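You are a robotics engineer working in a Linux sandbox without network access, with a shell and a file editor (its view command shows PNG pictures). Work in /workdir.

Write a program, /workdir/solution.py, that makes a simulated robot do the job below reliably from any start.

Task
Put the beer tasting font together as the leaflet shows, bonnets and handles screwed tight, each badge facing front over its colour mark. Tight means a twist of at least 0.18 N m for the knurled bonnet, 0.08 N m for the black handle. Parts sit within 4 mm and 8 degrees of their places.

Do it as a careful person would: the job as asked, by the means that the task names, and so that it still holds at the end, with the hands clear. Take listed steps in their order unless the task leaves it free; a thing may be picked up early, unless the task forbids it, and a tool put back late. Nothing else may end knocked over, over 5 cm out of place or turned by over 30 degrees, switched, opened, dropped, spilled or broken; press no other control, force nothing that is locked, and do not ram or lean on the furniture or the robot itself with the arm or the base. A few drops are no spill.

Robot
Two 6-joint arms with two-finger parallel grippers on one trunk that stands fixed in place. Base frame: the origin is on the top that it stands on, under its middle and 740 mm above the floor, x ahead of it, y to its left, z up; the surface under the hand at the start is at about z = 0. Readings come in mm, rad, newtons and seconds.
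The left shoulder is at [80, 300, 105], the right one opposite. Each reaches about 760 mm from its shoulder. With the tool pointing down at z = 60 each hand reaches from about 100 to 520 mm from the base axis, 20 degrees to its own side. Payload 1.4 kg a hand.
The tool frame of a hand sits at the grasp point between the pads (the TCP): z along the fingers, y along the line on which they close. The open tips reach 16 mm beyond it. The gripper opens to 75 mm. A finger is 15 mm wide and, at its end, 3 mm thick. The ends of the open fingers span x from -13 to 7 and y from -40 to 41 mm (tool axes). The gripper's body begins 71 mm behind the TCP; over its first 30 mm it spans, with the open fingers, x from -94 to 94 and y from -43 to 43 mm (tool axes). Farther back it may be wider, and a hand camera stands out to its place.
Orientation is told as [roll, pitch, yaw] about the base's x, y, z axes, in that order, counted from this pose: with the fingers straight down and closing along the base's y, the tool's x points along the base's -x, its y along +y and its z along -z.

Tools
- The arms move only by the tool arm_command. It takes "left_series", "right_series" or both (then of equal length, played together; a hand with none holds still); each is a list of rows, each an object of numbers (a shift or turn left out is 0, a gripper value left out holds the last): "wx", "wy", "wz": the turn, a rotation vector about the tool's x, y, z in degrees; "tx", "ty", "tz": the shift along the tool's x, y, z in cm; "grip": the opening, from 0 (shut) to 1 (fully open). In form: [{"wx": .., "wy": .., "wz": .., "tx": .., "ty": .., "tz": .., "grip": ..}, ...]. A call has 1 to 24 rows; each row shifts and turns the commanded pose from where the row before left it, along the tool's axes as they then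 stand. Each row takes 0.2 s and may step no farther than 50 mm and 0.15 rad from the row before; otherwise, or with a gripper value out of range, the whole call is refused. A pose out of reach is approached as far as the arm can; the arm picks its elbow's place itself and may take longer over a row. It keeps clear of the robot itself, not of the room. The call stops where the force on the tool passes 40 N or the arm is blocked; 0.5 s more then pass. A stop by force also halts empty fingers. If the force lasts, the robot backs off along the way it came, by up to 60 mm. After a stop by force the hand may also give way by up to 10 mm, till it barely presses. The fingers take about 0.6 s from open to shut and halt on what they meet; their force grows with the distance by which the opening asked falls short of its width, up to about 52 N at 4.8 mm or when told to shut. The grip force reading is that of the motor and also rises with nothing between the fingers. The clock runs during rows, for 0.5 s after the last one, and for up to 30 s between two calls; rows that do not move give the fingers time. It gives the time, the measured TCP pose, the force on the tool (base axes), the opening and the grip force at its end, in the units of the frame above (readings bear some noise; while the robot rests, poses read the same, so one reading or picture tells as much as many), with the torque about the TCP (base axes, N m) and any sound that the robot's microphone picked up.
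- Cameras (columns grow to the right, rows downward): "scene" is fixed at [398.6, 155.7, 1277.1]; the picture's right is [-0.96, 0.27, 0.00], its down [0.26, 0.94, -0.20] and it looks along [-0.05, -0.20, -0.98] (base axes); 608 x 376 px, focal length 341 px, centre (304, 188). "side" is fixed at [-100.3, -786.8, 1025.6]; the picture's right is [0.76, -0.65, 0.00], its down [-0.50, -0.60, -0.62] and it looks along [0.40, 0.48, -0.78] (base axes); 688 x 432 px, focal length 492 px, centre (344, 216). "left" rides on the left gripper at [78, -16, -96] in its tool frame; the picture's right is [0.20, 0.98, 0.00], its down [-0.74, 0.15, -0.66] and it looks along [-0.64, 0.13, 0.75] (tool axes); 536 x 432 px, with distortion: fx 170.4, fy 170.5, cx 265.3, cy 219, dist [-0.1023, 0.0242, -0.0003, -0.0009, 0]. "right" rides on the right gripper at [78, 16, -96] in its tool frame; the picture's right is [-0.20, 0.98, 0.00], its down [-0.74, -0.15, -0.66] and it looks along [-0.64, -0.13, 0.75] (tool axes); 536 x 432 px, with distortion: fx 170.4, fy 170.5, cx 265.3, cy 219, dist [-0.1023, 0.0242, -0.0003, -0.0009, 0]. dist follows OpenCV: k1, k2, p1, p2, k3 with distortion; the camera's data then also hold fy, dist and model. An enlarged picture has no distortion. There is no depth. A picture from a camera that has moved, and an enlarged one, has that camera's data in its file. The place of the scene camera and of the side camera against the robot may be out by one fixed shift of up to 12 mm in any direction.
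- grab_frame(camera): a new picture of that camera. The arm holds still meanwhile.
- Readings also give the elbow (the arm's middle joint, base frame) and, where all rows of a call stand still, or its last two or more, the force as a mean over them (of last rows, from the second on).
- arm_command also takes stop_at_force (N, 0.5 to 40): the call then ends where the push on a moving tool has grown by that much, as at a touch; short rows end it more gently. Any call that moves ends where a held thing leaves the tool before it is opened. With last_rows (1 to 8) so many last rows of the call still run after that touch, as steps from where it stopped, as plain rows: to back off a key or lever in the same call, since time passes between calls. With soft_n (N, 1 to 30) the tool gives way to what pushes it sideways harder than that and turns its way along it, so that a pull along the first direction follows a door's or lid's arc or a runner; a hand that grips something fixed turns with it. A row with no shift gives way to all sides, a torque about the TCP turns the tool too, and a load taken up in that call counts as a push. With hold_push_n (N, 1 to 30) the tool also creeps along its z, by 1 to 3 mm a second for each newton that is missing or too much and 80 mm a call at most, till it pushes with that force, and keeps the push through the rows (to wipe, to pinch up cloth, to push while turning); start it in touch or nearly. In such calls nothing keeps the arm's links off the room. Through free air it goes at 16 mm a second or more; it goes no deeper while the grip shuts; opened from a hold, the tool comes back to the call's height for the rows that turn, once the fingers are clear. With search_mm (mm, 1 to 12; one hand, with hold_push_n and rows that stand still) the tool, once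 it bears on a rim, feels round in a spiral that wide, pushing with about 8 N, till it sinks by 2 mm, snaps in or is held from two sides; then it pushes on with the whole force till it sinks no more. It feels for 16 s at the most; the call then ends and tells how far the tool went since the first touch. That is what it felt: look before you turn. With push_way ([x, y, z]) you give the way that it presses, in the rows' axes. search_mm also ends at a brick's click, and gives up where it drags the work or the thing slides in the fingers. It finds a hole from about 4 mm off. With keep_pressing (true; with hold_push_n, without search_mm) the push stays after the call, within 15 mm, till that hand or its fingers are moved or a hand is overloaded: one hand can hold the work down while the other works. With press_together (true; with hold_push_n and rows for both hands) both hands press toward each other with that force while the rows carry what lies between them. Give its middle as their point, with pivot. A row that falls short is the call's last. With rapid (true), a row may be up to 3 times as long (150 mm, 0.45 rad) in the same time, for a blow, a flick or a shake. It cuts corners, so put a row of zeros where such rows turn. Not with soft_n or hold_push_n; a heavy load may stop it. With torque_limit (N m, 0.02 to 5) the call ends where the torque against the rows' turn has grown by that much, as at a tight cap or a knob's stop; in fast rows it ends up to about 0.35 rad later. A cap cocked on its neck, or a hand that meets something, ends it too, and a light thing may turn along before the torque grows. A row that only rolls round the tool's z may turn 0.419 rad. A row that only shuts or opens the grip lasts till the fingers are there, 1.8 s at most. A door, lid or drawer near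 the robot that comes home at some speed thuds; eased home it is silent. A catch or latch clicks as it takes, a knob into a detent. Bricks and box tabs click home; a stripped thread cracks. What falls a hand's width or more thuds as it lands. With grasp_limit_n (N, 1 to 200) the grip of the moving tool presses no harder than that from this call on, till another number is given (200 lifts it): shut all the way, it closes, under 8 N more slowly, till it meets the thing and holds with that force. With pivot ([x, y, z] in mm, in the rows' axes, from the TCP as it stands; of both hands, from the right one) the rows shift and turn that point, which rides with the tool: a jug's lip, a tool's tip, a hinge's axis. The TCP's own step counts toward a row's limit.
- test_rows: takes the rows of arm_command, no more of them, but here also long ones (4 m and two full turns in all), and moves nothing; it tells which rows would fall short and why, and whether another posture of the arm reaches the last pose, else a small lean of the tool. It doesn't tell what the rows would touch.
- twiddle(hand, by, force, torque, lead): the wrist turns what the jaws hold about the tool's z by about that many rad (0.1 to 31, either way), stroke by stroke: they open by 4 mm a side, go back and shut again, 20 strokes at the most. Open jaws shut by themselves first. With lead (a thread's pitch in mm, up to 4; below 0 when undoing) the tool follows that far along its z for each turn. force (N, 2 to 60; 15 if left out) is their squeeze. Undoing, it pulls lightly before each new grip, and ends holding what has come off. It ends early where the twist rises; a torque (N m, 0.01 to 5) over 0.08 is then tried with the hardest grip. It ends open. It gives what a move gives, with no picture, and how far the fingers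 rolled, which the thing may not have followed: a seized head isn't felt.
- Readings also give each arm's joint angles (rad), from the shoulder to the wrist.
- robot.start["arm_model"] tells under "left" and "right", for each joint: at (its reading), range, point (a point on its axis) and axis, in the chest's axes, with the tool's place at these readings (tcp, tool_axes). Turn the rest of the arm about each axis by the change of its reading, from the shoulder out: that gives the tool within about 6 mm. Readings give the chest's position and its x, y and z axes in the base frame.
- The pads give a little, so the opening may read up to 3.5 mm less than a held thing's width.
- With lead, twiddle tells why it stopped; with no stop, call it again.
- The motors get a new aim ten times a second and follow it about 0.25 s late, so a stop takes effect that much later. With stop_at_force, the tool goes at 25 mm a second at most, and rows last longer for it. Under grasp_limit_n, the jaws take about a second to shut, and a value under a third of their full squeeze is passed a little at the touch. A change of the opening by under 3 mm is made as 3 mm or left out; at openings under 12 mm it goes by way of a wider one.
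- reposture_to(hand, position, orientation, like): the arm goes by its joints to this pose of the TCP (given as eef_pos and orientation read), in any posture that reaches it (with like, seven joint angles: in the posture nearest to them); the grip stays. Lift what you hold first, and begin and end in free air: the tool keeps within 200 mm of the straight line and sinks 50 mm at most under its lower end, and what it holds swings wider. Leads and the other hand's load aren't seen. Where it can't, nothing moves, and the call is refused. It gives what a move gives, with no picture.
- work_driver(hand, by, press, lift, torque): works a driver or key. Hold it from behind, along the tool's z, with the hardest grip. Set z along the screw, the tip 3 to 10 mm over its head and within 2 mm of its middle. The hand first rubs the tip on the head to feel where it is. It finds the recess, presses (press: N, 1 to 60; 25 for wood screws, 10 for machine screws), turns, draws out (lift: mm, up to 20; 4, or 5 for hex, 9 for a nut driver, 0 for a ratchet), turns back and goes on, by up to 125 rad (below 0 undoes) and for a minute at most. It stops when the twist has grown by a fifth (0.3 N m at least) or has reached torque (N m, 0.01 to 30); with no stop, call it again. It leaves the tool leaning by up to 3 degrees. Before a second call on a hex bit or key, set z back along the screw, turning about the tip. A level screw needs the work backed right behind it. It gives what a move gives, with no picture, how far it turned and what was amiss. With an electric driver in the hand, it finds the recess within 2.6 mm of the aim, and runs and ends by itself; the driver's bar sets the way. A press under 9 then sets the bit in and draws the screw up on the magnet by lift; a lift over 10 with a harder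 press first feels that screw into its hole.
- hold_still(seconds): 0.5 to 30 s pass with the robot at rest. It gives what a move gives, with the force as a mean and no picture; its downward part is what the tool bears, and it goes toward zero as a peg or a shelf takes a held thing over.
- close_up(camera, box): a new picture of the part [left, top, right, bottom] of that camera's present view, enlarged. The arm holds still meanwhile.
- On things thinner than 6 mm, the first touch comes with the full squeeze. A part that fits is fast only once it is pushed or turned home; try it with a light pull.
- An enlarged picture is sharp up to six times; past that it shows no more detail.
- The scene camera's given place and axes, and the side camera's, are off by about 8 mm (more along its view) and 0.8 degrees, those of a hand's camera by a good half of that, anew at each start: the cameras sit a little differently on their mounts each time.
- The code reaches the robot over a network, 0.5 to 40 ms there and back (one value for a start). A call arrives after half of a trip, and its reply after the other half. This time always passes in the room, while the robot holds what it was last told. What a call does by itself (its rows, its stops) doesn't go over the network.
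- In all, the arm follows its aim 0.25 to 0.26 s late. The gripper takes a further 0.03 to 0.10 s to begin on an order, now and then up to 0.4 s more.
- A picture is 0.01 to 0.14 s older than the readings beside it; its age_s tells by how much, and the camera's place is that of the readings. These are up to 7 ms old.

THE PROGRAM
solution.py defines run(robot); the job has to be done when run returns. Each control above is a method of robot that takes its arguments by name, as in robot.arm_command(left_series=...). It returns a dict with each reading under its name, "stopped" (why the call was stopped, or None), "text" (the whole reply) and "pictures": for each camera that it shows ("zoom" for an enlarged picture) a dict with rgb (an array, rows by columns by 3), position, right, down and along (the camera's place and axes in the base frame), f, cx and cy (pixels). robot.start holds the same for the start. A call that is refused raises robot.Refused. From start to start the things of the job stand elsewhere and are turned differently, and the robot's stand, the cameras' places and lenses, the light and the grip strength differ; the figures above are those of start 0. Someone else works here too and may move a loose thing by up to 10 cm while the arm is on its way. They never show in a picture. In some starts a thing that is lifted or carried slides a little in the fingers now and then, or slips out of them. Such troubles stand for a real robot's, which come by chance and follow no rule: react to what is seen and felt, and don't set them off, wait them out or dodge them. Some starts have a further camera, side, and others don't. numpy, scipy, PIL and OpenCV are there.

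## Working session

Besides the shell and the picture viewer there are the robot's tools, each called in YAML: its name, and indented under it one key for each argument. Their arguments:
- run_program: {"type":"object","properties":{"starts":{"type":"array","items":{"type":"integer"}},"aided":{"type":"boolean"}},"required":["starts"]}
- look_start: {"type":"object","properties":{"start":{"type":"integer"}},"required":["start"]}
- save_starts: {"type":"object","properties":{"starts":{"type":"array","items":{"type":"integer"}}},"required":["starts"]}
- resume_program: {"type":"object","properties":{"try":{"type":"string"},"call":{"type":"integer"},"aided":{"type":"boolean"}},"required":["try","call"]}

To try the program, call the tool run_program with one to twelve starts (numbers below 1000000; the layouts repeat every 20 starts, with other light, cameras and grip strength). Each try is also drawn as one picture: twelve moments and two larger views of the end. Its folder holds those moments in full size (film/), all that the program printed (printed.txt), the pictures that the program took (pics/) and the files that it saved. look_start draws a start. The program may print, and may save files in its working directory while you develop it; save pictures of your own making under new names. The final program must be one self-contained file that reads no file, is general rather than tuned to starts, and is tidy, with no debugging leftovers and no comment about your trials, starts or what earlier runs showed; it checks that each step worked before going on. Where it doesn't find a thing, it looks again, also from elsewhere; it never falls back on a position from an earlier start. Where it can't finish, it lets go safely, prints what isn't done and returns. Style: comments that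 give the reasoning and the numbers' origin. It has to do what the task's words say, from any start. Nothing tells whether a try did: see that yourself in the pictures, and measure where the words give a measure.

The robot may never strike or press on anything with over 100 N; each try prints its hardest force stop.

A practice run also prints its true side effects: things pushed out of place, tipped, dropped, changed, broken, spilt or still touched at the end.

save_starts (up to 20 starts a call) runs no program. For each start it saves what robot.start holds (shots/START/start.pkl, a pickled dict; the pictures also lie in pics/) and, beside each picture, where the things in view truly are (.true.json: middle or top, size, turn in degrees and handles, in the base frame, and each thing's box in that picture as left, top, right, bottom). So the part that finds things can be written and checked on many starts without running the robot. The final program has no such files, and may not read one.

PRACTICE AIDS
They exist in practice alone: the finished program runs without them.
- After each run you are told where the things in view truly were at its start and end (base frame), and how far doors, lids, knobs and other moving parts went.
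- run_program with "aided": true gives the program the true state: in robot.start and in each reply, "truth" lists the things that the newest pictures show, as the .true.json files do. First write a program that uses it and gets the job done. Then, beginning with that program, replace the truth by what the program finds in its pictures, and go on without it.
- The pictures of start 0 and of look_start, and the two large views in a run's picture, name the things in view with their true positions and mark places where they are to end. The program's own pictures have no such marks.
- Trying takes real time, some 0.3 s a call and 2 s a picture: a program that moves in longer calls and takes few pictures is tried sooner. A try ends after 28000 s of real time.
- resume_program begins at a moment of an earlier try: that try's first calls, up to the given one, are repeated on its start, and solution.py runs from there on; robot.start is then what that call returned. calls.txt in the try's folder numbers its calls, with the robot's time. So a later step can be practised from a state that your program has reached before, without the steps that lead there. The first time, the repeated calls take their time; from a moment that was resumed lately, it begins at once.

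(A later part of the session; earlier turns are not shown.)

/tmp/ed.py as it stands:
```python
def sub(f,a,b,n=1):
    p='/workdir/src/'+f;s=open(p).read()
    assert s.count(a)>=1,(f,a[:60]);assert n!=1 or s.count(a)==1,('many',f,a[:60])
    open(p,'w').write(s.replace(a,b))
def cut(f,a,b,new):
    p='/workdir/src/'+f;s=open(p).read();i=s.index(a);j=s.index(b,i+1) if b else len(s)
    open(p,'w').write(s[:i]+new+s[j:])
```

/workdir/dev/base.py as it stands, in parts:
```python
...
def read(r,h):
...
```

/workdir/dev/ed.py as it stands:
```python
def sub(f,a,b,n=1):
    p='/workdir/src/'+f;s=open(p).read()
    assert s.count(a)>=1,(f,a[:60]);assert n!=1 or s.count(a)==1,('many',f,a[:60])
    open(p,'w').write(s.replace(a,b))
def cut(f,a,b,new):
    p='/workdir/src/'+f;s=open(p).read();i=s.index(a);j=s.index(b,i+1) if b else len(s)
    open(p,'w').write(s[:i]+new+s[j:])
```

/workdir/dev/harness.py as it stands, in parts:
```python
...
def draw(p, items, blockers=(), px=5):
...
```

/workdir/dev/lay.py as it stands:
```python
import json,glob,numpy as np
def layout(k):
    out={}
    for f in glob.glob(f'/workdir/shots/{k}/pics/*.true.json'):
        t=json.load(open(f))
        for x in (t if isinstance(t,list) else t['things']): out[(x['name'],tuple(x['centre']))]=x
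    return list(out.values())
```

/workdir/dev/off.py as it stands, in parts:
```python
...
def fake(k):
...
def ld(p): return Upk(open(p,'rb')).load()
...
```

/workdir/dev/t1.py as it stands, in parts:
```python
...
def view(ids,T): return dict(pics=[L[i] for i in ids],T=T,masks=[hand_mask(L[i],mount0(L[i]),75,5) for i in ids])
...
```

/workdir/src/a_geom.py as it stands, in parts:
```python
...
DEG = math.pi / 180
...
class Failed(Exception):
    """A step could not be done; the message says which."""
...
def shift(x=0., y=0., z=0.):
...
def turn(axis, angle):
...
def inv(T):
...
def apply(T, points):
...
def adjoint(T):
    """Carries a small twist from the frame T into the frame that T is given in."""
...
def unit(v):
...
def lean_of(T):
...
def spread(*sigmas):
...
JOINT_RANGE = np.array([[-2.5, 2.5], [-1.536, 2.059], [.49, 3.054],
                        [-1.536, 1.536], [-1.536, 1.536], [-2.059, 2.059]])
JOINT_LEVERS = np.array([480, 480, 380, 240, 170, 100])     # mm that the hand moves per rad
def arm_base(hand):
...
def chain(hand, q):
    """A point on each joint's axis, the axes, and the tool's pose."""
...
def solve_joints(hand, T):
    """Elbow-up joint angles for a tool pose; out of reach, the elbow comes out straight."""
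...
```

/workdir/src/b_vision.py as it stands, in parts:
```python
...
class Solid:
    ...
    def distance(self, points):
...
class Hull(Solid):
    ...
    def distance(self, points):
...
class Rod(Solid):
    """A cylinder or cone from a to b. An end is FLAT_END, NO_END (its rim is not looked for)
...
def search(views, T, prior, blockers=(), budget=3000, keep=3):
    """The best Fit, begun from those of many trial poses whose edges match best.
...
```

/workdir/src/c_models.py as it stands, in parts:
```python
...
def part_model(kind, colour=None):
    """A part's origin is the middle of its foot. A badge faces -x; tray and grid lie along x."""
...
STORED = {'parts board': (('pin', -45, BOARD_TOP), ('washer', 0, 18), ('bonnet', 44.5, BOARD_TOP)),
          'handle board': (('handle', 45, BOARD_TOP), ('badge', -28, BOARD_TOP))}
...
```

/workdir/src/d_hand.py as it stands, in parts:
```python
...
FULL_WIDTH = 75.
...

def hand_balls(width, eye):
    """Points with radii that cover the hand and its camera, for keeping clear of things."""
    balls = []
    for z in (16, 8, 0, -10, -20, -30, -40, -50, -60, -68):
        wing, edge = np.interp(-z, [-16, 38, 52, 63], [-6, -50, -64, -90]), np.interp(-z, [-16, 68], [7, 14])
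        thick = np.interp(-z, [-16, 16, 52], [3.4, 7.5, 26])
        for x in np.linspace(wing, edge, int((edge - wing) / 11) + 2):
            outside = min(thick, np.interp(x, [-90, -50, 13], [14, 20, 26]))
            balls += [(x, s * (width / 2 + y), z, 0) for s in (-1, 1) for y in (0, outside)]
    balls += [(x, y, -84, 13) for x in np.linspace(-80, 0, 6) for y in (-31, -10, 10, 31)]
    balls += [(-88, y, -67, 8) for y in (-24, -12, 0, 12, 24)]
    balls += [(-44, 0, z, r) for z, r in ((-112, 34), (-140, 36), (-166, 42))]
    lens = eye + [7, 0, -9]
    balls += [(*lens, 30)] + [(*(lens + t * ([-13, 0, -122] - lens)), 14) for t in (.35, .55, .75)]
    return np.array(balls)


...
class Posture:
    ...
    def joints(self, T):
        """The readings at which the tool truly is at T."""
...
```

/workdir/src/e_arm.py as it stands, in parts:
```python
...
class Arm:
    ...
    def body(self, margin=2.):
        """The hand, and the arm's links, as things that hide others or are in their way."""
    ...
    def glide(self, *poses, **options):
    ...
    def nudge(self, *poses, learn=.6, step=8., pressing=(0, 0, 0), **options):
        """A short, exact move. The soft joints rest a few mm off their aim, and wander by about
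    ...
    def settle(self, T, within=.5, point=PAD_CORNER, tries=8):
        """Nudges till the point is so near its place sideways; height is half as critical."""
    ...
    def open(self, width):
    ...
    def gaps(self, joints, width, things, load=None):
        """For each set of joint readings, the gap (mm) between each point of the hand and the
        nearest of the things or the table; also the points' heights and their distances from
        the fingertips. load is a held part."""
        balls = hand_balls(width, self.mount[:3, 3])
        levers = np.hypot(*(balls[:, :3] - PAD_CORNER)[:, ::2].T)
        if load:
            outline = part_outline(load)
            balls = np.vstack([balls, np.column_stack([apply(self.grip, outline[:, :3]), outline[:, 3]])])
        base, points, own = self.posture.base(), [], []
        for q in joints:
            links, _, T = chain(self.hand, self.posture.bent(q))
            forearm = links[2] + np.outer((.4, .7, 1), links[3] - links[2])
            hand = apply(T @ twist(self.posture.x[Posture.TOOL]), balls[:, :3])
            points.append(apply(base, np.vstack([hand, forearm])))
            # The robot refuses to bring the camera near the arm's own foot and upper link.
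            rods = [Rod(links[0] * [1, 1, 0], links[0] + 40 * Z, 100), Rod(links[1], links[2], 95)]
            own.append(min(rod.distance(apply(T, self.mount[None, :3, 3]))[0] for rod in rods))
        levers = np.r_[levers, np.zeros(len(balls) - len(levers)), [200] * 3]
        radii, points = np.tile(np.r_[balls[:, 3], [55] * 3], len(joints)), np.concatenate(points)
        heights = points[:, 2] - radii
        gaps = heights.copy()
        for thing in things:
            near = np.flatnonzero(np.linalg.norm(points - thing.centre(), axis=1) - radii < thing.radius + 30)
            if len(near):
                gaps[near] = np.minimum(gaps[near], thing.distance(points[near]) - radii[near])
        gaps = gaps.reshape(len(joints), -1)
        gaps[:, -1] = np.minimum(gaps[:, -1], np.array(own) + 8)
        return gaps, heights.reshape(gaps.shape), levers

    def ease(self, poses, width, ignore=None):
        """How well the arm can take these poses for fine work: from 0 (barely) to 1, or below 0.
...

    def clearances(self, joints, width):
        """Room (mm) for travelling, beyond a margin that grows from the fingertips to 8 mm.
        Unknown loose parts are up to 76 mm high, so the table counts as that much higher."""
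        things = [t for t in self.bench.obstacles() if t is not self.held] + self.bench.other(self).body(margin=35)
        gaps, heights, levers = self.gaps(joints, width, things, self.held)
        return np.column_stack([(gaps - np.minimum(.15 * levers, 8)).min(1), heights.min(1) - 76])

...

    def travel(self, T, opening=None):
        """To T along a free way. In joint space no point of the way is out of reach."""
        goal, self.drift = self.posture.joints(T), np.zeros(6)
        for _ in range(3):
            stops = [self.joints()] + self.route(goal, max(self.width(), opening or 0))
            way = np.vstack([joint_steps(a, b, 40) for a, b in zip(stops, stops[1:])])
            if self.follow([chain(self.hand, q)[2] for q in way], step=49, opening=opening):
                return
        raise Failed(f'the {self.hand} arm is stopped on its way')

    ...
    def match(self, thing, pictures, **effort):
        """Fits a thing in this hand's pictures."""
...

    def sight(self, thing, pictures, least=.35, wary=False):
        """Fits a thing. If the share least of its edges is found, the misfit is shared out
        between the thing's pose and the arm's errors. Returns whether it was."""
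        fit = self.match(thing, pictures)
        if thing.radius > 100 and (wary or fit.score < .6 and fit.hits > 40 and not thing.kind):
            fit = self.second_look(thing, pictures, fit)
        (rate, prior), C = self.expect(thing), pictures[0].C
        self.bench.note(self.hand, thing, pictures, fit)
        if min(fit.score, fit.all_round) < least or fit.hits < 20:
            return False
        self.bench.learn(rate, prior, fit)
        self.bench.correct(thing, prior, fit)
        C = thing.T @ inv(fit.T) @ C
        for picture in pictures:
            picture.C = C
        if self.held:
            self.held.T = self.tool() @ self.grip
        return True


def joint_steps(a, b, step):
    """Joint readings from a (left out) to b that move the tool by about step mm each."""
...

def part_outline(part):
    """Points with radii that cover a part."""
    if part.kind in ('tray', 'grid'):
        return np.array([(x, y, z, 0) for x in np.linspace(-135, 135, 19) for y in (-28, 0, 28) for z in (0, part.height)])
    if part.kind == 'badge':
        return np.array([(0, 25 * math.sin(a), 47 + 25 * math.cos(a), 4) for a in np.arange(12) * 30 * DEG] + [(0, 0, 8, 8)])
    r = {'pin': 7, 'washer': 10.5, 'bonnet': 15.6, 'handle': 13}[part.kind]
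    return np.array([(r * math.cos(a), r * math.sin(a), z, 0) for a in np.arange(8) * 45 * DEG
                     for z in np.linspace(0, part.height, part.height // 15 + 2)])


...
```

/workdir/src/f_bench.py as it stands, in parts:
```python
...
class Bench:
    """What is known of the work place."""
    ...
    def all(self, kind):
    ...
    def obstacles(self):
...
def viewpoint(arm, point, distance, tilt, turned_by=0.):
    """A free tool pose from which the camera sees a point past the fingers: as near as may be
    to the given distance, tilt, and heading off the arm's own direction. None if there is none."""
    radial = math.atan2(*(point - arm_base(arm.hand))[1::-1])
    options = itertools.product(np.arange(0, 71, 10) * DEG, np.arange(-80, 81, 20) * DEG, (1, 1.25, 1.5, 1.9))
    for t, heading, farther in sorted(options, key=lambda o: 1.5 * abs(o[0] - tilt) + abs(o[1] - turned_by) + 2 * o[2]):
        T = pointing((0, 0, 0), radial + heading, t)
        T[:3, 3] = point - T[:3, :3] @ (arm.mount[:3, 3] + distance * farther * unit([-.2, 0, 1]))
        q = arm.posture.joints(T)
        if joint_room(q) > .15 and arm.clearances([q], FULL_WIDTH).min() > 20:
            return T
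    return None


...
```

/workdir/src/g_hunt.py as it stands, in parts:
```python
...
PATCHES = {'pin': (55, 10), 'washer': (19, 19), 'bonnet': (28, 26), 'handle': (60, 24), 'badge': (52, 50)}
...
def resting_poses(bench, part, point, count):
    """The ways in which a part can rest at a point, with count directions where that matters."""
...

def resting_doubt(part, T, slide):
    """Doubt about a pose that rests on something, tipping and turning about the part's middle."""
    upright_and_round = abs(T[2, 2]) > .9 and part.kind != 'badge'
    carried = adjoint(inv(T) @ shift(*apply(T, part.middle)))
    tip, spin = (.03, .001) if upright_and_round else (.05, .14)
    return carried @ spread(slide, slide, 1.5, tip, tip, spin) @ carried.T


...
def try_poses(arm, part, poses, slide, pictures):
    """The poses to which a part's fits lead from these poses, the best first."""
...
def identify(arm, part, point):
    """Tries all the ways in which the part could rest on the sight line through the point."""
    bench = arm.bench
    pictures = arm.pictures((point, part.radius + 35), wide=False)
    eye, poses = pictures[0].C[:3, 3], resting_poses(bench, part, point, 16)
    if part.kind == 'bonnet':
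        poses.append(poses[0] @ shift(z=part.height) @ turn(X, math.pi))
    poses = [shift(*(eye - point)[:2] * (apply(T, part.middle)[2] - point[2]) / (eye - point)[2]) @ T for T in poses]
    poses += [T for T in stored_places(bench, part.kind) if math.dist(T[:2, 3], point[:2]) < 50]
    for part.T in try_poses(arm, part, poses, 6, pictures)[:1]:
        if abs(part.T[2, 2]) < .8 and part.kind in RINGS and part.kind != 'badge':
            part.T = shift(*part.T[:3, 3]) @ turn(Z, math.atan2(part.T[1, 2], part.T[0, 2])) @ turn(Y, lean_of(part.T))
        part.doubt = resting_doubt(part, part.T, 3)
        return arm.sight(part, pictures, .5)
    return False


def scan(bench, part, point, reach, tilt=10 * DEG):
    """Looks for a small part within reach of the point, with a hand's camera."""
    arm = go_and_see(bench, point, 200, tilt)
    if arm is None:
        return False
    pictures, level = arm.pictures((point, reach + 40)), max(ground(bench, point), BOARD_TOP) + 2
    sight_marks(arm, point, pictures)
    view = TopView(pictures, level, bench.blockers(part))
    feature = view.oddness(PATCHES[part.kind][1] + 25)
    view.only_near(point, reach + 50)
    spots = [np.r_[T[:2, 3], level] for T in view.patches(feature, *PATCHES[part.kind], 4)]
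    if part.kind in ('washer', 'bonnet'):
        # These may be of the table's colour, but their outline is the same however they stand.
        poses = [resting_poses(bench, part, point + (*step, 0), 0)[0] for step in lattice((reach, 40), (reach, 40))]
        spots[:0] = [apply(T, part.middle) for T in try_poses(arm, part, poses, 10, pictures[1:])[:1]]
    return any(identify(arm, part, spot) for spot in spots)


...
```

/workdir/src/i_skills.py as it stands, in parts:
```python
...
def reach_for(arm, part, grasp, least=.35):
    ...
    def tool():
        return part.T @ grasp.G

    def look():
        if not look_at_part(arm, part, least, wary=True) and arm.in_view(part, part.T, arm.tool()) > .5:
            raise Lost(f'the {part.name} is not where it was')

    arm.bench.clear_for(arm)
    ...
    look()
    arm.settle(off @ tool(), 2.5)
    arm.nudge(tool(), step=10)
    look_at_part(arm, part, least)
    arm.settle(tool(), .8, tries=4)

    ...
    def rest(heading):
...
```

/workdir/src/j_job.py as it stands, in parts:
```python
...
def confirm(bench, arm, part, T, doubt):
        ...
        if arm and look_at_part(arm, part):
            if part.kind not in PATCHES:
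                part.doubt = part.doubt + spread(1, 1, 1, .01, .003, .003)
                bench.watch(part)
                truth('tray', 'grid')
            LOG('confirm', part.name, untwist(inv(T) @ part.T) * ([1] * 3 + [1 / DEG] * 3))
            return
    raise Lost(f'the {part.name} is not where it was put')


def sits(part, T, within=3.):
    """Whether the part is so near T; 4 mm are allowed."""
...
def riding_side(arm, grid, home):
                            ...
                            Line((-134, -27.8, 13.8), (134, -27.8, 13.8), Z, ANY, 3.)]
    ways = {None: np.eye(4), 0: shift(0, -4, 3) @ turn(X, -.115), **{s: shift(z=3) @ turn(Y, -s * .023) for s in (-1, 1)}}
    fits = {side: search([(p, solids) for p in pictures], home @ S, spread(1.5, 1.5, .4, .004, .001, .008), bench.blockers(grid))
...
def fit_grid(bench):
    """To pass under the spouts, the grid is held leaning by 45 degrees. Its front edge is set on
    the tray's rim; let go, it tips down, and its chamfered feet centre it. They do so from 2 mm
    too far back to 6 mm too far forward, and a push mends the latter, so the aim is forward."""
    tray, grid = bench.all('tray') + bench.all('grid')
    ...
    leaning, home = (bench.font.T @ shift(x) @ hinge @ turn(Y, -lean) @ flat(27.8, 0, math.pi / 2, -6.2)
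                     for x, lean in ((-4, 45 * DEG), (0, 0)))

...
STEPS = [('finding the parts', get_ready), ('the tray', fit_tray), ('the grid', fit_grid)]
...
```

```bash
cd /workdir; cat > /tmp/e.py <<'E'
exec(open('/workdir/dev/ed.py').read())
cut('e_arm.py','    def clearances(self','    def travel(self','''    def in_the_way(self):
        return [t for t in self.bench.obstacles() if t is not self.held] + self.bench.other(self).body(margin=35)

    def clearances(self, joints, width, things):
        """Room (mm) for travelling, beyond a margin that grows from the fingertips to 8 mm.
        Unknown loose parts are up to 76 mm high, so the table counts as that much higher."""
        gaps, heights, levers = self.gaps(joints, width, things, self.held)
        return np.column_stack([(gaps - np.minimum(.15 * levers, 8)).min(1), heights.min(1) - 76])

    def detour(self, start, goal, boldness, random):
        """Random joint readings beside the straight way: drawn in rather than raised, for a
        part that slips out should not fall far, nor onto the font."""
        shares = random.uniform(-.15, 1.15, 3)[[0, 1, 1, 1, 2, 2]]
        T = chain(self.hand, start + (goal - start) * shares + random.normal(0, .1 + .4 * boldness, 6) * [1, 0, 0, 1, 1, 1])[2]
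        top = max(chain(self.hand, q)[2][2, 3] for q in (start, goal))
        T[:3, 3] += (arm_base(self.hand) - T[:3, 3]) * random.uniform(-.1, .6)
        T[2, 3] = random.uniform(100, top + 60 + 300 * boldness)
        return solve_joints(self.hand, T).clip(*(JOINT_RANGE + [.08, -.08]).T)

    def route(self, goal, width):
        """Joint readings to pass on the way to goal. If the straight way is not free, random
        branches grow from both ends till two meet, and the detour is then cut short."""
        start, random, things = self.joints(), np.random.default_rng(0), self.in_the_way()
        ends = self.clearances([start, goal], width, things)

        def free(a, b):
            way = joint_steps(a, b, 20)[::-1]
            # Near a tight end the way may be as tight as that end, elsewhere it has 10 mm to spare.
            from_ends = np.abs(way[:, None] - [start, goal]).max(2, keepdims=True) * 400
            needed = (np.minimum(ends, 10) - [1, 8] + .05 * from_ends).min(1).clip(max=10)
            return all((self.clearances(way[k::5], width, things) > needed[k::5]).all() for k in range(min(5, len(way))))

        def nearest(branches, q):
            return min(branches, key=lambda branch: np.linalg.norm((branch[-1] - q) * JOINT_LEVERS))

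        trees, way = ([[start]], [[goal]]), [start, goal] if free(start, goal) else None
        for attempt in range(3000):
            if way:
                break
            side, aim = attempt % 2, self.detour(start, goal, min(attempt / 600, 1), random)
            branch = nearest(trees[side], aim)
            via = branch[-1] + (aim - branch[-1]) * random.choice((.15, .4, 1))
            if free(branch[-1], via):
                trees[side].append(branch + [via])
                other = nearest(trees[1 - side], via)
                if free(via, other[-1]):
                    way = (branch + [via] + other[::-1])[::1 - 2 * side]
        if not way:
            raise Failed(f'no free way for the {self.hand} arm')
        stops = [0]
        while stops[-1] < len(way) - 1:
            stops.append(next(k for k in range(len(way) - 1, 0, -1) if k == stops[-1] + 1 or free(way[stops[-1]], way[k])))
        return [way[k] for k in stops[1:]]

''')
sub('f_bench.py',"arm.clearances([q], FULL_WIDTH)","arm.clearances([q], FULL_WIDTH, arm.in_the_way())")
sub('d_hand.py',"def hand_balls(width, eye):","@functools.lru_cache(maxsize=64)\ndef hand_balls(width, eye):")
sub('d_hand.py',"lens = eye + [7, 0, -9]","lens = np.add(eye, [7, 0, -9])")
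sub('e_arm.py',"hand_balls(width, self.mount[:3, 3])","hand_balls(width, tuple(self.mount[:3, 3]))")
sub('e_arm.py',"def part_outline(part):","@functools.lru_cache(maxsize=None)\ndef part_outline(part):")
E
python /tmp/e.py; time ./par dev/p5.py
```

```text
0 l3 n35/21 z171 0.4s | r3 n40/27 z201 1.9s | l2 n25/11 z319 0.1s | r2 n25/19 z375 0.1s | 
1 l2 n31/23 z153 0.5s | r5 n38/28 z310 5.7s | r3 n25/8 z278 0.3s | r2 n18/17 z352 0.2s | 
2 r3 n38/24 z198 5.2s | r4 n54/36 z180 3.8s | r3 n26/11 z278 0.5s | r3 n20/17 z350 0.2s | 
3 l2 n31/23 z154 0.6s | r5 n46/29 z181 2.9s | r2 n12/9 z298 0.1s | r2 n27/16 z328 0.2s | 
4 l2 n32/26 z201 1.0s | r4 n46/28 z289 4.4s | r2 n20/12 z278 0.3s | r3 n24/17 z328 0.4s | 
5 l3 n35/21 z193 0.6s | r3 n49/25 z242 2.3s | l2 n26/15 z330 0.1s | r2 n24/17 z369 0.1s | 
6 l3 n33/23 z232 1.8s | r3 n39/29 z356 3.9s | l2 n22/14 z317 0.1s | r2 n26/17 z328 0.3s | 
7 l4 n39/18 z232 1.6s | r5 n47/33 z290 5.9s | l2 n21/13 z316 0.1s | r2 n26/17 z328 0.3s | 
8 l5 n28/20 z186 1.5s | r4 n39/26 z252 6.0s | r2 n21/9 z305 0.1s | r2 n24/18 z364 0.1s | 
9 l2 n31/21 z151 0.6s | r6 n48/28 z200 2.1s | r2 n11/9 z299 0.2s | r2 n29/14 z327 0.3s | 
10 l4 n31/19 z159 1.4s | r3 n39/29 z288 4.8s | l2 n21/13 z315 0.1s | r2 n27/19 z388 0.1s | 
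11 l4 n33/22 z159 1.4s | r4 n41/28 z267 4.3s | r2 n13/13 z292 0.2s | r2 n25/18 z330 0.3s | 
12 l2 n26/18 z152 0.6s | r4 n34/26 z145 5.2s | r2 n25/8 z278 0.3s | r2 n18/16 z348 0.3s | 
13 l3 n33/22 z156 0.4s | r3 n35/25 z236 6.7s | r2 n19/8 z306 0.1s | r2 n24/18 z364 0.1s | 
14 l2 n30/18 z152 0.7s | r3 n45/28 z241 3.3s | l2 n26/13 z326 0.1s | r2 n18/16 z350 0.4s | 
15 l3 n33/17 z158 0.5s | r3 n31/23 z160 0.8s | l2 n21/15 z327 0.1s | l2 n32/13 z327 0.2s | 
16 l4 n30/18 z233 2.1s | r4 n31/22 z198 1.2s | r2 n13/9 z279 0.2s | l2 n22/12 z341 0.1s | 
17 l2 n32/27 z156 0.6s | r4 n40/26 z279 3.4s | l2 n26/13 z324 0.1s | r2 n19/17 z351 0.2s | 
18 l2 n26/22 z150 0.7s | r5 n44/35 z337 4.3s | l2 n21/18 z335 0.1s | r3 n21/18 z352 0.2s | 
19 l2 n29/21 z150 0.6s | r3 n37/30 z354 4.2s | l2 n26/19 z335 0.1s | r2 n23/18 z370 0.1s | 
real	1m27.745s
user	2m48.816s
sys	0m0.163s
```

```bash
cd /workdir; cat > /tmp/e.py <<'E'
exec(open('/workdir/dev/ed.py').read())
sub('e_arm.py',"""        return [way[k] for k in stops[1:]]
""","""        way = [way[k] for k in stops]
        for share, k in itertools.product((.6, .4, .25), range(1, len(way) - 1)):
            via = way[k] + share * ((way[k - 1] + way[k + 1]) / 2 - way[k])
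            if free(way[k - 1], via) and free(via, way[k + 1]):
                way[k] = via
        return way[1:]
""")
sub('e_arm.py',"and the detour is then cut short.","and the detour is then cut and pulled short.")
sub('e_arm.py',"""            # The robot refuses to bring the camera near the arm's own foot and upper link.
            rods = [Rod(links[0] * [1, 1, 0], links[0] + 40 * Z, 100), Rod(links[1], links[2], 95)]
            own.append(min(rod.distance(apply(T, self.mount[None, :3, 3]))[0] for rod in rods))
""","""            # The robot refuses to bring the camera within 50 mm of the arm's own foot and upper link.
            rods = [Rod(links[0] * [1, 1, 0], links[0] + 40 * Z, 55), Rod(links[1], links[2], 50)]
            near = np.vstack([apply(T, self.mount[:3, 3]), hand[len(levers):]])
            own.append(min((rod.distance(near) - 45 * (np.arange(len(near)) == 0)).min() for rod in rods))
""")
E
python /tmp/e.py; time ./par dev/p5.py | cut -c1-110 | sed -n '1~3p'; cat > dev/e17.py <<'E'
def experiment(robot):
    del STEPS[3:]
    rest(Bench(robot))
E
grep -n "def identify" -A16 src/g_hunt.py | head -3; ./lg 036_start15 60 400 | cut -c1-500 | head -20
```

```text
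0 l3 n35/21 z171 0.6s | r3 n38/27 z201 2.1s | l2 n13/11 z280 0.2s | r2 n21/19 z345 0.2s | 
3 l4 n31/23 z208 2.9s | r5 n35/29 z178 3.5s | r2 n11/9 z278 0.2s | r2 n20/16 z328 0.4s | 
6 l3 n33/23 z232 1.8s | r3 n38/29 z356 4.4s | l2 n15/14 z280 0.2s | r2 n20/17 z328 0.3s | 
9 l2 n31/21 z151 0.7s | r6 n39/28 z172 2.7s | r2 n10/9 z278 0.3s | r2 n29/14 z327 0.3s | 
12 l2 n26/18 z152 0.7s | r4 n33/26 z145 5.7s | r2 n19/8 z278 0.4s | r2 n17/16 z330 0.4s | 
15 l5 n33/17 z226 2.4s | r3 n28/23 z267 3.2s | l2 n16/15 z283 0.3s | l2 n26/13 z327 0.4s | 
18 l2 n26/22 z150 0.8s | r3 n45/35 z340 5.5s | l2 n19/18 z283 0.3s | r3 n19/18 z328 0.4s | 
89:def identify(arm, part, point):
90-    """Tries all the ways in which the part could rest on the sight line through the point."""
91-    bench = arm.bench
 #23boa.77/121^4 #24han.78/30 #25han.04/4 #26han.76/83 #27bad.70/66 #28bad.68/178 #29bad.75/232
[68] missing ['pin', 'pin', 'pin', 'washer', 'washer', 'washer', 'bonnet', 'bonnet', 'bonnet', 'handle'] #30boa.42/248 #31pin.71/104^5
[73] found pin [308.6 183.71 42.77] [-0. -0.01 1. ] #32boa.52/199^3 #33pin.71/98^2
[76] found pin [386.83 185.41 42.56] [-0. 0. 1.] #34boa.57/165 #35pin.32/54 #36boa.51/169 #37pin.30/18 #38pin.27/20^2 #39pin.71/65
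[85] found pin [458.93 186.98 42.54] [-0. 0. 1.] #40boa.58/272 #41was.89/85^4
[88] found washer [310.65 228.79 20.35] [-0.01 -0. 1. ] #42boa.65/264 #43was.90/89^4
[91] found washer [386.3 230.1 20.16] [-0. -0. 1.] #44boa.50/132 #45was.89/85^4
[94] found washer [461.68 231.58 20.05] [-0. -0. 1.] #46boa.68/196 #47bon.85/136^2
[97] found bonnet [312.92 272.3 17.47] [-0. -0. 1.] #48boa.74/204 #49bon.83/103^3
[100] found bonnet [387.46 273.79 17.22] [0. -0. 1.] #50boa.53/100 #51bon.82/103^4
[103] found bonnet [461.57 275.13 16.98] [0. -0. 1.] #52boa.76/145 #53han.05/8 #54boa.79/150 #55han.23/30 #56han.28/32 #57han.22/17 #58han.21/25 #59boa.81/157 #60han.26/29 #61han.27/31 #62han.17/15 #63han.25/22 #64boa.39/45 #65han.17/12 #66han.20/24 #67han.20/23 #68han.07/5 #69boa.38/40 #70han.22/20 #71han.05/4 #72han.09/11 #73han.24/23 #74boa.46/147 #75han.14/25 #76han.13/15 #77han.14/14 #78han.25/30^2 #79han.07/8 #80han.04/4 #81han.10/11 #82han.11/16 #83boa.62/98 #84han.18/32 #85han.13/21 #86h
[266]  steps[0][1](bench)
[266]  check_boards(bench)
[266]  hunt(bench, part)
[266] <run_path>.Failed: the handle is nowhere to be seen ck266 ck267
real	1m40.293s
user	3m16.963s
sys	0m0.186s
```

```bash
cd /workdir; cat > /tmp/t.py <<'E'
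exec(open('dev/off.py').read())
for k in range(20):
    b=fake(k);L=layout(k);out=''
    for k2 in (k+20,): 
        if os.path.exists(f'shots/{k2}'): L2=layout(k2)
    for kind,bi in (('handle',1),('bonnet',0),('pin',0),('washer',0),('badge',1)):
        B=b.boards[bi].T;xs=[x for x in L if kind in x['name'] and 'board' not in x['name']];seen=[]
        for x in xs:
            p=apply(inv(B),x['centre'])
            if any(math.dist(p,s)<3 for s in seen): continue
            seen.append(p)
            d=min(math.dist(p[:2],(xx,y)) for kk,y,z in STORED[b.boards[bi].name] if kk==kind for xx in (-75,0,75))
            if d>6 or abs(x.get('tilt',0))>8: out+=f" {kind}{p.round().astype(int).tolist()} w{np.round(x['centre'][:2]).astype(int).tolist()} t{x.get('tilt')}"
        if len(seen)<3: out+=f' ({kind}:{len(seen)})'
    print(k,out)
E
python /tmp/t.py; ./vf 036_start15 0.6 23 25 53 55
```

```text
0  (handle:2) bonnet[-15, 62, 18] w[411, 161] t0
1  (handle:2) bonnet[2, 63, 18] w[337, 170] t0
2  (handle:2) bonnet[15, 50, 18] w[434, 40] t0
3  (handle:2)
4  handle[-61, 80, 12] w[265, -314] t87 handle[-12, 57, 21] w[315, -336] t87 (handle:2)
5  handle[-89, 29, 22] w[291, -371] t86 (handle:2)
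6  handle[-20, 52, 21] w[296, -293] t87 (washer:2)
7  handle[-132, 43, 12] w[204, -289] t86 (handle:2)
8  handle[18, 42, 22] w[425, -247] t86 (handle:2) bonnet[64, 47, 18] w[378, 270] t0
9  (handle:2) bonnet[93, 60, 18] w[444, 161] t0
10  (handle:2) bonnet[-14, 62, 18] w[358, 227] t0
11  (handle:2) bonnet[-75, 60, 18] w[213, 278] t0
12  handle[-79, 61, 22] w[303, -323] t86 (handle:2)
13  handle[-11, 77, 12] w[384, -221] t86 (handle:2)
14  handle[-182, 8, 12] w[219, -381] t86 (handle:2)
15  handle[-18, 67, 22] w[362, -183] t107 (handle:2)
16  (handle:2)
17  handle[-58, 55, 22] w[284, -339] t87 handle[3, 65, 21] w[345, -327] t93 (handle:2) bonnet[-75, 60, 18] w[286, 151] t0
18  handle[13, 62, 21] w[339, -299] t85 (handle:2) bonnet[14, 48, 18] w[271, 219] t0
19  (handle:2)
```

View /tmp/a.png

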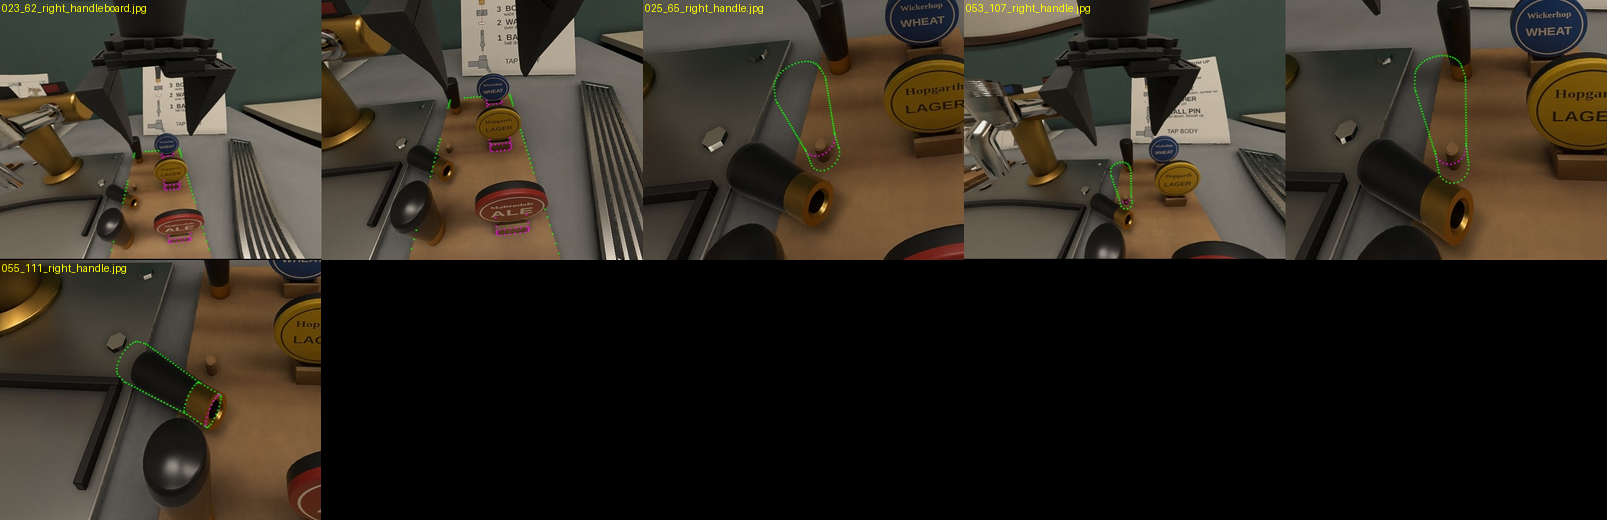

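```bash
cd /workdir; cat > /tmp/t.py <<'E'
exec(open('dev/rep.py').read())
b=ld('runs/036_start15/ck266.pkl');b.boards=[t for t in b.things if t.name in STORED]
for n in (55,60):
  d=ld(f'runs/036_start15/fits/{n:03d}.pkl');p=d['pictures'][0];part=part_model('handle');point=apply(d['T'],part.middle);point[2]=12
  eye=p.C[:3,3];poses=resting_poses(b,part,point,16)
  poses=[shift(*(eye-point)[:2]*(apply(T,part.middle)[2]-point[2])/(eye-point)[2])@T for T in poses]
  for tip,zz,bud,keep in ((.05,1.5,1000,2),(.15,3,1000,2),(.15,3,3000,3)):
    t=time.time();res=[]
    for T in poses:
        c=adjoint(inv(T)@shift(*apply(T,part.middle)))
        f=search([(p,part.solids)],T,c@spread(6,6,zz,tip,tip,.14)@c.T+spread([.7]*3,[.003]*3),d['blockers'],budget=bud,keep=keep);res.append((f.all_round*math.sqrt(f.hits),f))
    f=max(res,key=lambda r:r[0])[1];print(n,tip,bud,round(f.all_round,2),round(f.hits),apply(f.T,part.middle),f.T[:3,2],round(time.time()-t,1))
E
python /tmp/t.py
```

```text
55 0.05 1000 0.36 38 [ 369.26 -190.69   15.94] [ 0.44  0.89 -0.09] 1.4
55 0.15 1000 0.35 38 [ 369.01 -190.68   16.5 ] [ 0.44  0.89 -0.08] 1.2
55 0.15 3000 0.36 38 [ 369.07 -190.64   16.48] [ 0.44  0.9  -0.07] 2.1
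60 0.05 1000 0.36 43 [ 369.61 -191.38   15.86] [ 0.43  0.9  -0.09] 1.4
60 0.15 1000 0.35 42 [ 369.47 -191.21   16.32] [ 0.42  0.9  -0.07] 1.2
60 0.15 3000 0.37 45 [ 369.45 -191.42   16.15] [ 0.44  0.89 -0.1 ] 2.1
```

```bash
cd /workdir; cat > /tmp/t.py <<'E'
exec(open('dev/rep.py').read())
b=ld('runs/036_start15/ck266.pkl');b.boards=[t for t in b.things if t.name in STORED];ims=[]
print(b.font.T[:3,3],b.boards[1].T[:3,3],layout(15)[0].keys(),[x for x in layout(15) if x.get('tilt',0)>50])
for n in (55,):
  d=ld(f'runs/036_start15/fits/{n:03d}.pkl');p=d['pictures'][0];part=part_model('handle');point=apply(d['T'],part.middle);point[2]=12
  eye=p.C[:3,3];poses=resting_poses(b,part,point,16);print(eye)
  poses=[shift(*(eye-point)[:2]*(apply(T,part.middle)[2]-point[2])/(eye-point)[2])@T for T in poses]
  for tip,zz,bud,keep in ((.05,1.5,1000,2),(.25,6,1000,2),(.25,6,6000,4)):
    t=time.time();res=[]
    for T in poses:
        c=adjoint(inv(T)@shift(*apply(T,part.middle)))
        f=search([(p,part.solids)],T,c@spread(6,6,zz,tip,tip,.14)@c.T+spread([.7]*3,[.003]*3),d['blockers'],budget=bud,keep=keep);res.append((f.all_round*math.sqrt(f.hits),f))
    f=max(res,key=lambda r:r[0])[1];print(n,tip,bud,round(f.all_round,2),round(f.hits),apply(f.T,part.middle),f.T[:3,2],round(time.time()-t,1))
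    ims.append(draw(p,[(part.solids,f.T)],d['blockers'])[::-1,::-1][80:380,60:400])
cv2.imwrite('/tmp/a.png',np.hstack(ims)[...,::-1])
E
python /tmp/t.py
```

```text
[451.67 -11.44   0.  ] [ 384.22 -261.13    0.11] dict_keys(['name', 'centre', 'size', 'yaw', 'tilt', 'foot_top_z', 'box']) [{'name': 'black handle', 'centre': [362.0, -183.0, 22.0], 'size': [27.0, 27.0, 75.0], 'yaw': 47.0, 'tilt': 107, 'foot_top_z': [-3.0, 46.0]}]
[ 256.64 -247.52  224.59]
55 0.05 1000 0.36 38 [ 369.26 -190.69   15.94] [ 0.44  0.89 -0.09] 1.3
55 0.25 1000 0.38 36 [ 367.   -190.34   15.92] [ 0.57  0.78 -0.26] 1.3
55 0.25 6000 0.57 68 [ 367.88 -191.72   17.82] [ 0.51  0.81 -0.29] 2.8
```

View /tmp/a.png

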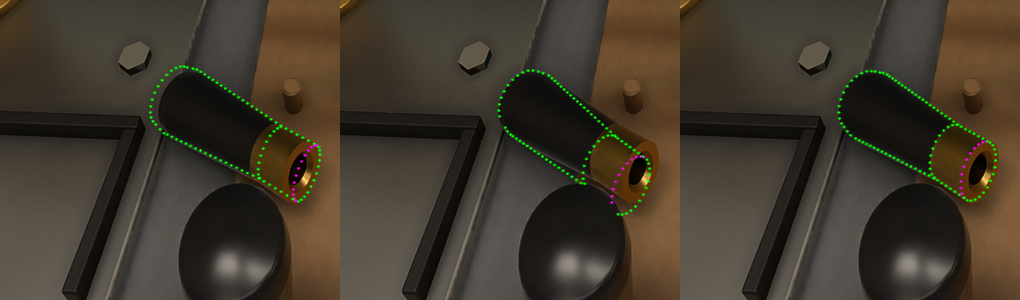

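```bash
cd /workdir; cat > /tmp/e.py <<'E'
exec(open('/workdir/dev/ed.py').read())
cut('g_hunt.py',"    for part.T in try_poses(arm, part, poses, 6, pictures)[:1]:","def scan(",'''    for part.T in try_poses(arm, part, poses, 6, pictures)[:1]:
        part.doubt = resting_doubt(part, part.T, 3)
        if abs(part.T[2, 2]) < .8:
            if part.kind != 'badge':
                part.T = shift(*part.T[:3, 3]) @ turn(Z, math.atan2(part.T[1, 2], part.T[0, 2])) @ turn(Y, lean_of(part.T))
            # It may lie askew, across an edge or on a peg.
            part.doubt = resting_doubt(part, part.T, 5, askew=4.)
        return arm.sight(part, pictures, .45, budget=8000, keep=5)
    return False


''')
sub('g_hunt.py',"def resting_doubt(part, T, slide):","def resting_doubt(part, T, slide, askew=1.):")
sub('g_hunt.py',"spread(slide, slide, 1.5, tip, tip, spin)","spread(slide, slide, 1.3 * askew, tip * askew, tip * askew, spin)")
sub('e_arm.py',"least=.35, wary=False):","least=.35, wary=False, **effort):")
sub('e_arm.py',"        fit = self.match(thing, pictures)\n        if thing.radius","        fit = self.match(thing, pictures, **effort)\n        if thing.radius")
E
python /tmp/e.py; ./lg 036_start14 174 400 -m | cut -c1-330 | tail -22; ./lg 036_start18 89 300 -m | cut -c1-260 | head -40
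```

```text
[174]  truth narrow drip tray [336.0, -149.0, 19.0] yaw -90.0 tilt 0 [8.0, 30.0]
[174]  truth drip grid [371.0, -605.0, 7.0] yaw -170.0 tilt 0 [0.0, 14.0]
[174] confirm tray [-0.1 -0.26 -0.83 0.18 -0.15 -0.14]
[174] checkpoint 174
[174] carry grid right final 0.88 [-39.3 0. 23.9 0. 2.7 0. ] #76gri.62/229^2 #77gri.79/361 #78gri.77/373^3 #79gri.54/238 #80fon.63/202^2 #81gri.73/347 #82fon.76/352 #83gri.84/157 #84fon.84/471 #85gri.72/71 #86fon.65/315 #87gri.45/148
[210] over [-15.02 -0.52 8.11] #88fon.43/106 #89gri.79/361 #90fon.71/282 #91gri.68/55 #92fon.85/438 #93gri.82/76 #94fon.54/237 #95gri.34/105
[222] over [-13.36 -0.51 6.96]
[223] down [0. 0. 0.] [-9.39 -0.31 3.53] [-1.6, -0.1, 0.2]
[224] down [0. 0. 0.] [-5.72 -0.5 0.04] [-1.1, -0.1, -0.5]
[225] down [0. 0. 0.] [-2.35 1.7 -2. ] [-1.4, 0.0, 0.5] #96fon.74/248 #97gri.38/133^2 #98fon.76/384 #99gri.85/128 #100fon.85/343 #101gri.49/139
[235]  truth narrow drip tray [335.0, -149.0, 19.0] yaw -90.0 tilt 0 [8.0, 30.0]
[235]  truth drip grid [321.0, -146.0, 37.0] yaw -85.0 tilt 26 [9.0, 64.0]
[235] confirm grid [-0.01 -3.7 1.15 1.5 -0.19 -0.15]
[235] poke left 1.0 (np.float64(0.0), np.float64(0.8203047484373349), 0) #102fon.55/184^2
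[244] touch [-0.11 -1.1 1.23] [-0.1, -4.2, 2.4]
[245] touch [2.71 2.14 0.2 ] [-2.0, 0.1, 1.6]
[246] touch [2.52 0.29 -2.47] [1.8, -3.8, -0.2] #103fon.53/146 #104gri.59/809^2
[249] riding None [0.62 0.58 0.29 0.32] [0. 2.14 -0.54 -0. -0. -0.01]
[250]  truth narrow drip tray [335.0, -149.0, 19.0] yaw -90.0 tilt 0 [8.0, 30.0]
[250]  truth drip grid [332.0, -146.0, 36.0] yaw -90.0 tilt 26 [9.0, 64.0]
[250] checkpoint 250
[252] checkpoint 252
 #38han.51/51
[89] found handle [332.62 -290.35 17.34] [0.28 -0.94 0.21]
[89] ('yellow', 'blue', 'red') font [335.1 -92.16]
[89] checkpoint 89
[89] carry tray left final 0.24 [5.6 -26.7 24.5 0. 3.1 0. ] #39tra.64/150^2 #40tra.62/169 #41tra.69/186 #42tra.83/125 #43fon.67/154^2 #44tra.85/144 #45fon.82/412 #46tra.35/26 #47fon.52/65 #48tra.36/12
[114] over [-0.44 0.02 16.07] #49fon.73/319 #50tra.67/104 #51fon.82/437 #52tra.25/18 #53fon.51/70 #54tra.37/11
[124] over [-0.41 -0.49 15.02]
[125] down [0. 0. 0.] [0.29 -0.27 10.98] [0.5, -2.9, -0.4]
[126] down [0. 0. 0.] [0.59 0.08 10.03] [1.4, -3.5, 1.1]
[126] rub 10.0
[127] down [0. -7. 0.] [0.67 -3.44 8.17] [-1.1, 4.3, -1.9]
[128] down [0. -7. 0.] [0.89 -3.83 7.89] [-0.8, 4.7, -0.8]
[128] rub 7.9
[129] down [-0. 7. -0.] [0.35 5.95 8.61] [1.3, -4.1, 2.5]
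[129] rub 8.6
[130] down [0. -0. 0.] [0.71 5.49 7.28] [-0.7, 1.4, 1.3]
[131] down [0. -0. 0.] [0.29 3.51 7.12] [-1.1, 2.4, 0.2]
[132] TROUBLE the tray does not go in #55fon.67/155 #56tra.84/139 #57fon.81/400 #58tra.37/26 #59fon.51/66 #60tra.49/12
[143] over [-0.26 0.93 15.89] #61fon.71/314 #62tra.70/109 #63fon.82/428 #64tra.28/20 #65fon.51/71 #66tra.29/9
[153] over [-0. -0.64 15.41]
[154] down [0. 0. 0.] [-0.02 -1.31 11.71] [-0.1, 0.9, -0.8]
[155] down [0. 0. 0.] [0.31 -0.89 9.37] [0.5, -0.4, 0.5]
[156] down [0. 0. 0.] [0.13 2.04 7.32] [1.4, -0.9, 2.4]
[157] down [0. 0. 0.] [0.04 2.25 7.12] [2.6, -3.6, 3.2]
[157] rub 7.1
[158] down [0. -7. 0.] [0.52 2.13 4.63] [-1.1, 6.5, 0.2]
[159] down [0. -7. 0.] [0.29 1.03 4.57] [2.0, -4.3, 2.2]
[159] rub 4.6
[160] down [-0. 7. -0.] [1. 5. 5.31] [1.3, -4.0, 3.8]
[160] rub 5.3
[161] down [0. -0. 0.] [-0.04 3.87 3.66] [-0.7, 7.2, -0.7]
[162] down [0. -0. 0.] [0.32 2.81 3.73] [-0.8, 4.1, 0.6]
[170] TROUBLE the left arm is stopped on its way
[170] carry tray left final 0.24 [5.6 -26.7 24.5 0. 3.1 0. ] #67fon.66/356^2 #68tra.40/110 #69fon.74/288 #70tra.34/93
[179] TROUBLE the tray is not where it was #71fon.72/568^2 #72tra.41/114 #73tra.72/64
[195] found tray [195.89 -61.45 11. ] [0. 0. 1.]
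[195]  steps[0][1](bench)
[195]  bring(bench, Stop(tray, outside, 10), done)
[195]  carry = next_carry(bench, goal)
[195] <run_path>.Failed: no arm can bring the tray to its place
```

```bash
cd /workdir; python - <<'E'
import glob
from PIL import Image
def g(r,n,z=0):
    i=Image.open(glob.glob(f'runs/{r}/fits/{n:03d}_*.jpg')[0])
    if i.width>700: i=i.crop((i.width-536,0,i.width,i.height) if z else (0,0,536,i.height))
    return i.resize((402,324))
ims=[g('036_start14',89),g('036_start14',97),g('036_start14',104,1),g('036_start14',99),g('036_start18',50),g('036_start18',54,1),g('036_start18',68),g('036_start18',73,1)]
W=Image.new('RGB',(1608,648))
for k,i in enumerate(ims): W.paste(i,(k%4*402,k//4*324))
W.save('/tmp/a.png')
E
```

```text
(no output)
```

View /tmp/a.png

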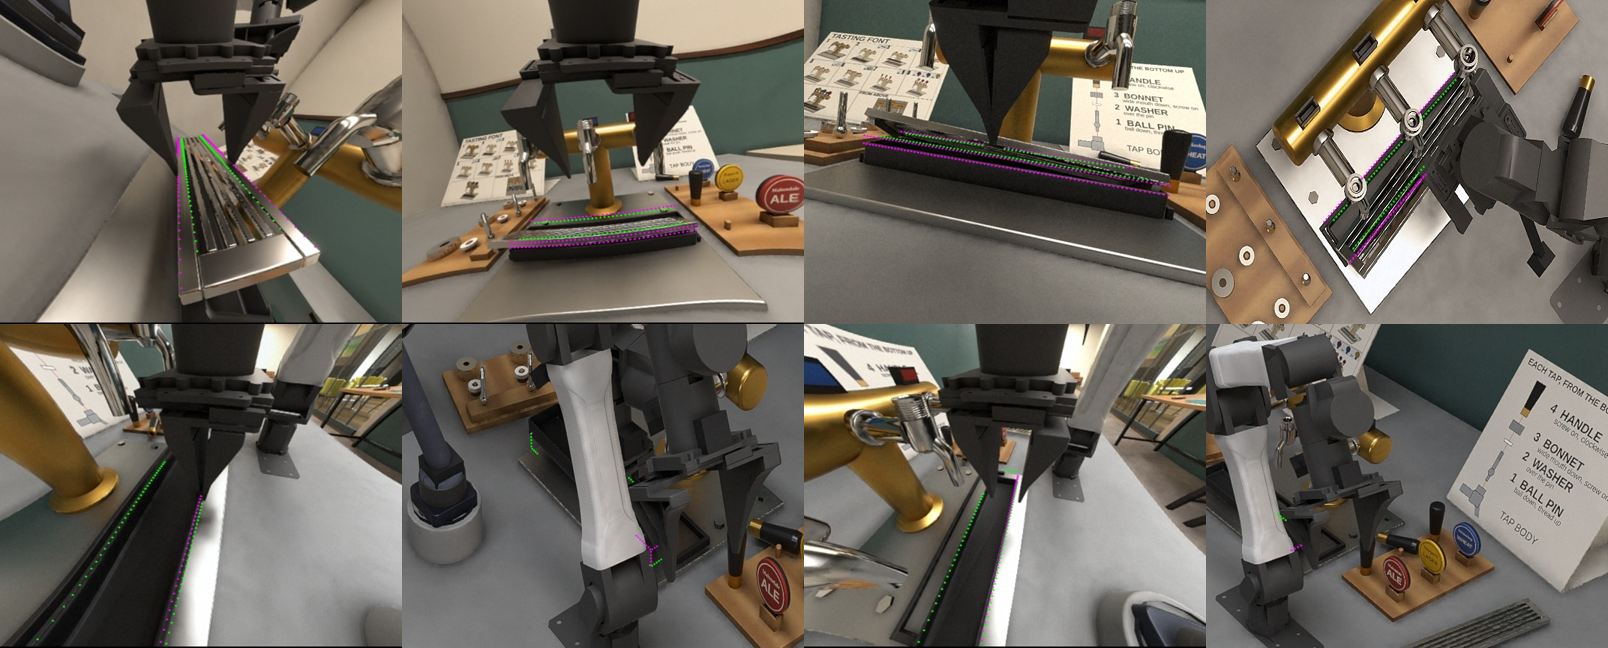

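```bash
cd /workdir; cat > /tmp/e.py <<'E'
exec(open('/workdir/dev/ed.py').read())
sub('i_skills.py',"""    look()
    arm.settle(off @ tool(), 2.5)
""","""    look()
    if part.kind not in PATCHES:
        # From over its middle, neither end of a long part is well in view.
        backs = [shift(*back * unit(tool()[:3, 0] * [1, 1, 0]) + 25 * Z) @ off @ tool() for back in (90, 70, 50, 30)]
        for T in [T for T in backs if arm.ease([T], grasp.opening, part) > 0][:1]:
            arm.glide(T, step=25)
            look()
            arm.nudge(off @ tool(), step=25)
    arm.settle(off @ tool(), 2.5)
""")
sub('i_skills.py',"""    def look():
        if not""","""    def look():
        if least:
            part.doubt = part.doubt + resting_doubt(part, part.T, 3) / 4
        if not""")
sub('j_job.py',"((-4, 45 * DEG), (0, 0))","((-1.5, 45 * DEG), (0, 0))")
sub('j_job.py',"""centre it. They do so from 2 mm
    too far back to 6 mm too far forward, and a push mends the latter, so the aim is forward.""","""centre it. The rim then lies in
    the notch between edge and feet, which takes it from 4.5 mm in front to 2 mm behind.""")
sub('j_job.py',"""    ways = {None: np.eye(4), 0: shift(0, -4, 3) @ turn(X, -.115), ""","""    ways = {'dipped': shift(0, 3, 9) @ turn(X, .45) @ shift(z=-7), None: np.eye(4), 0: shift(0, -4, 3) @ turn(X, -.115), """) if 0 else None
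E
python /tmp/e.py; ./mk dev/e17.py
```

```text
(no output)
```

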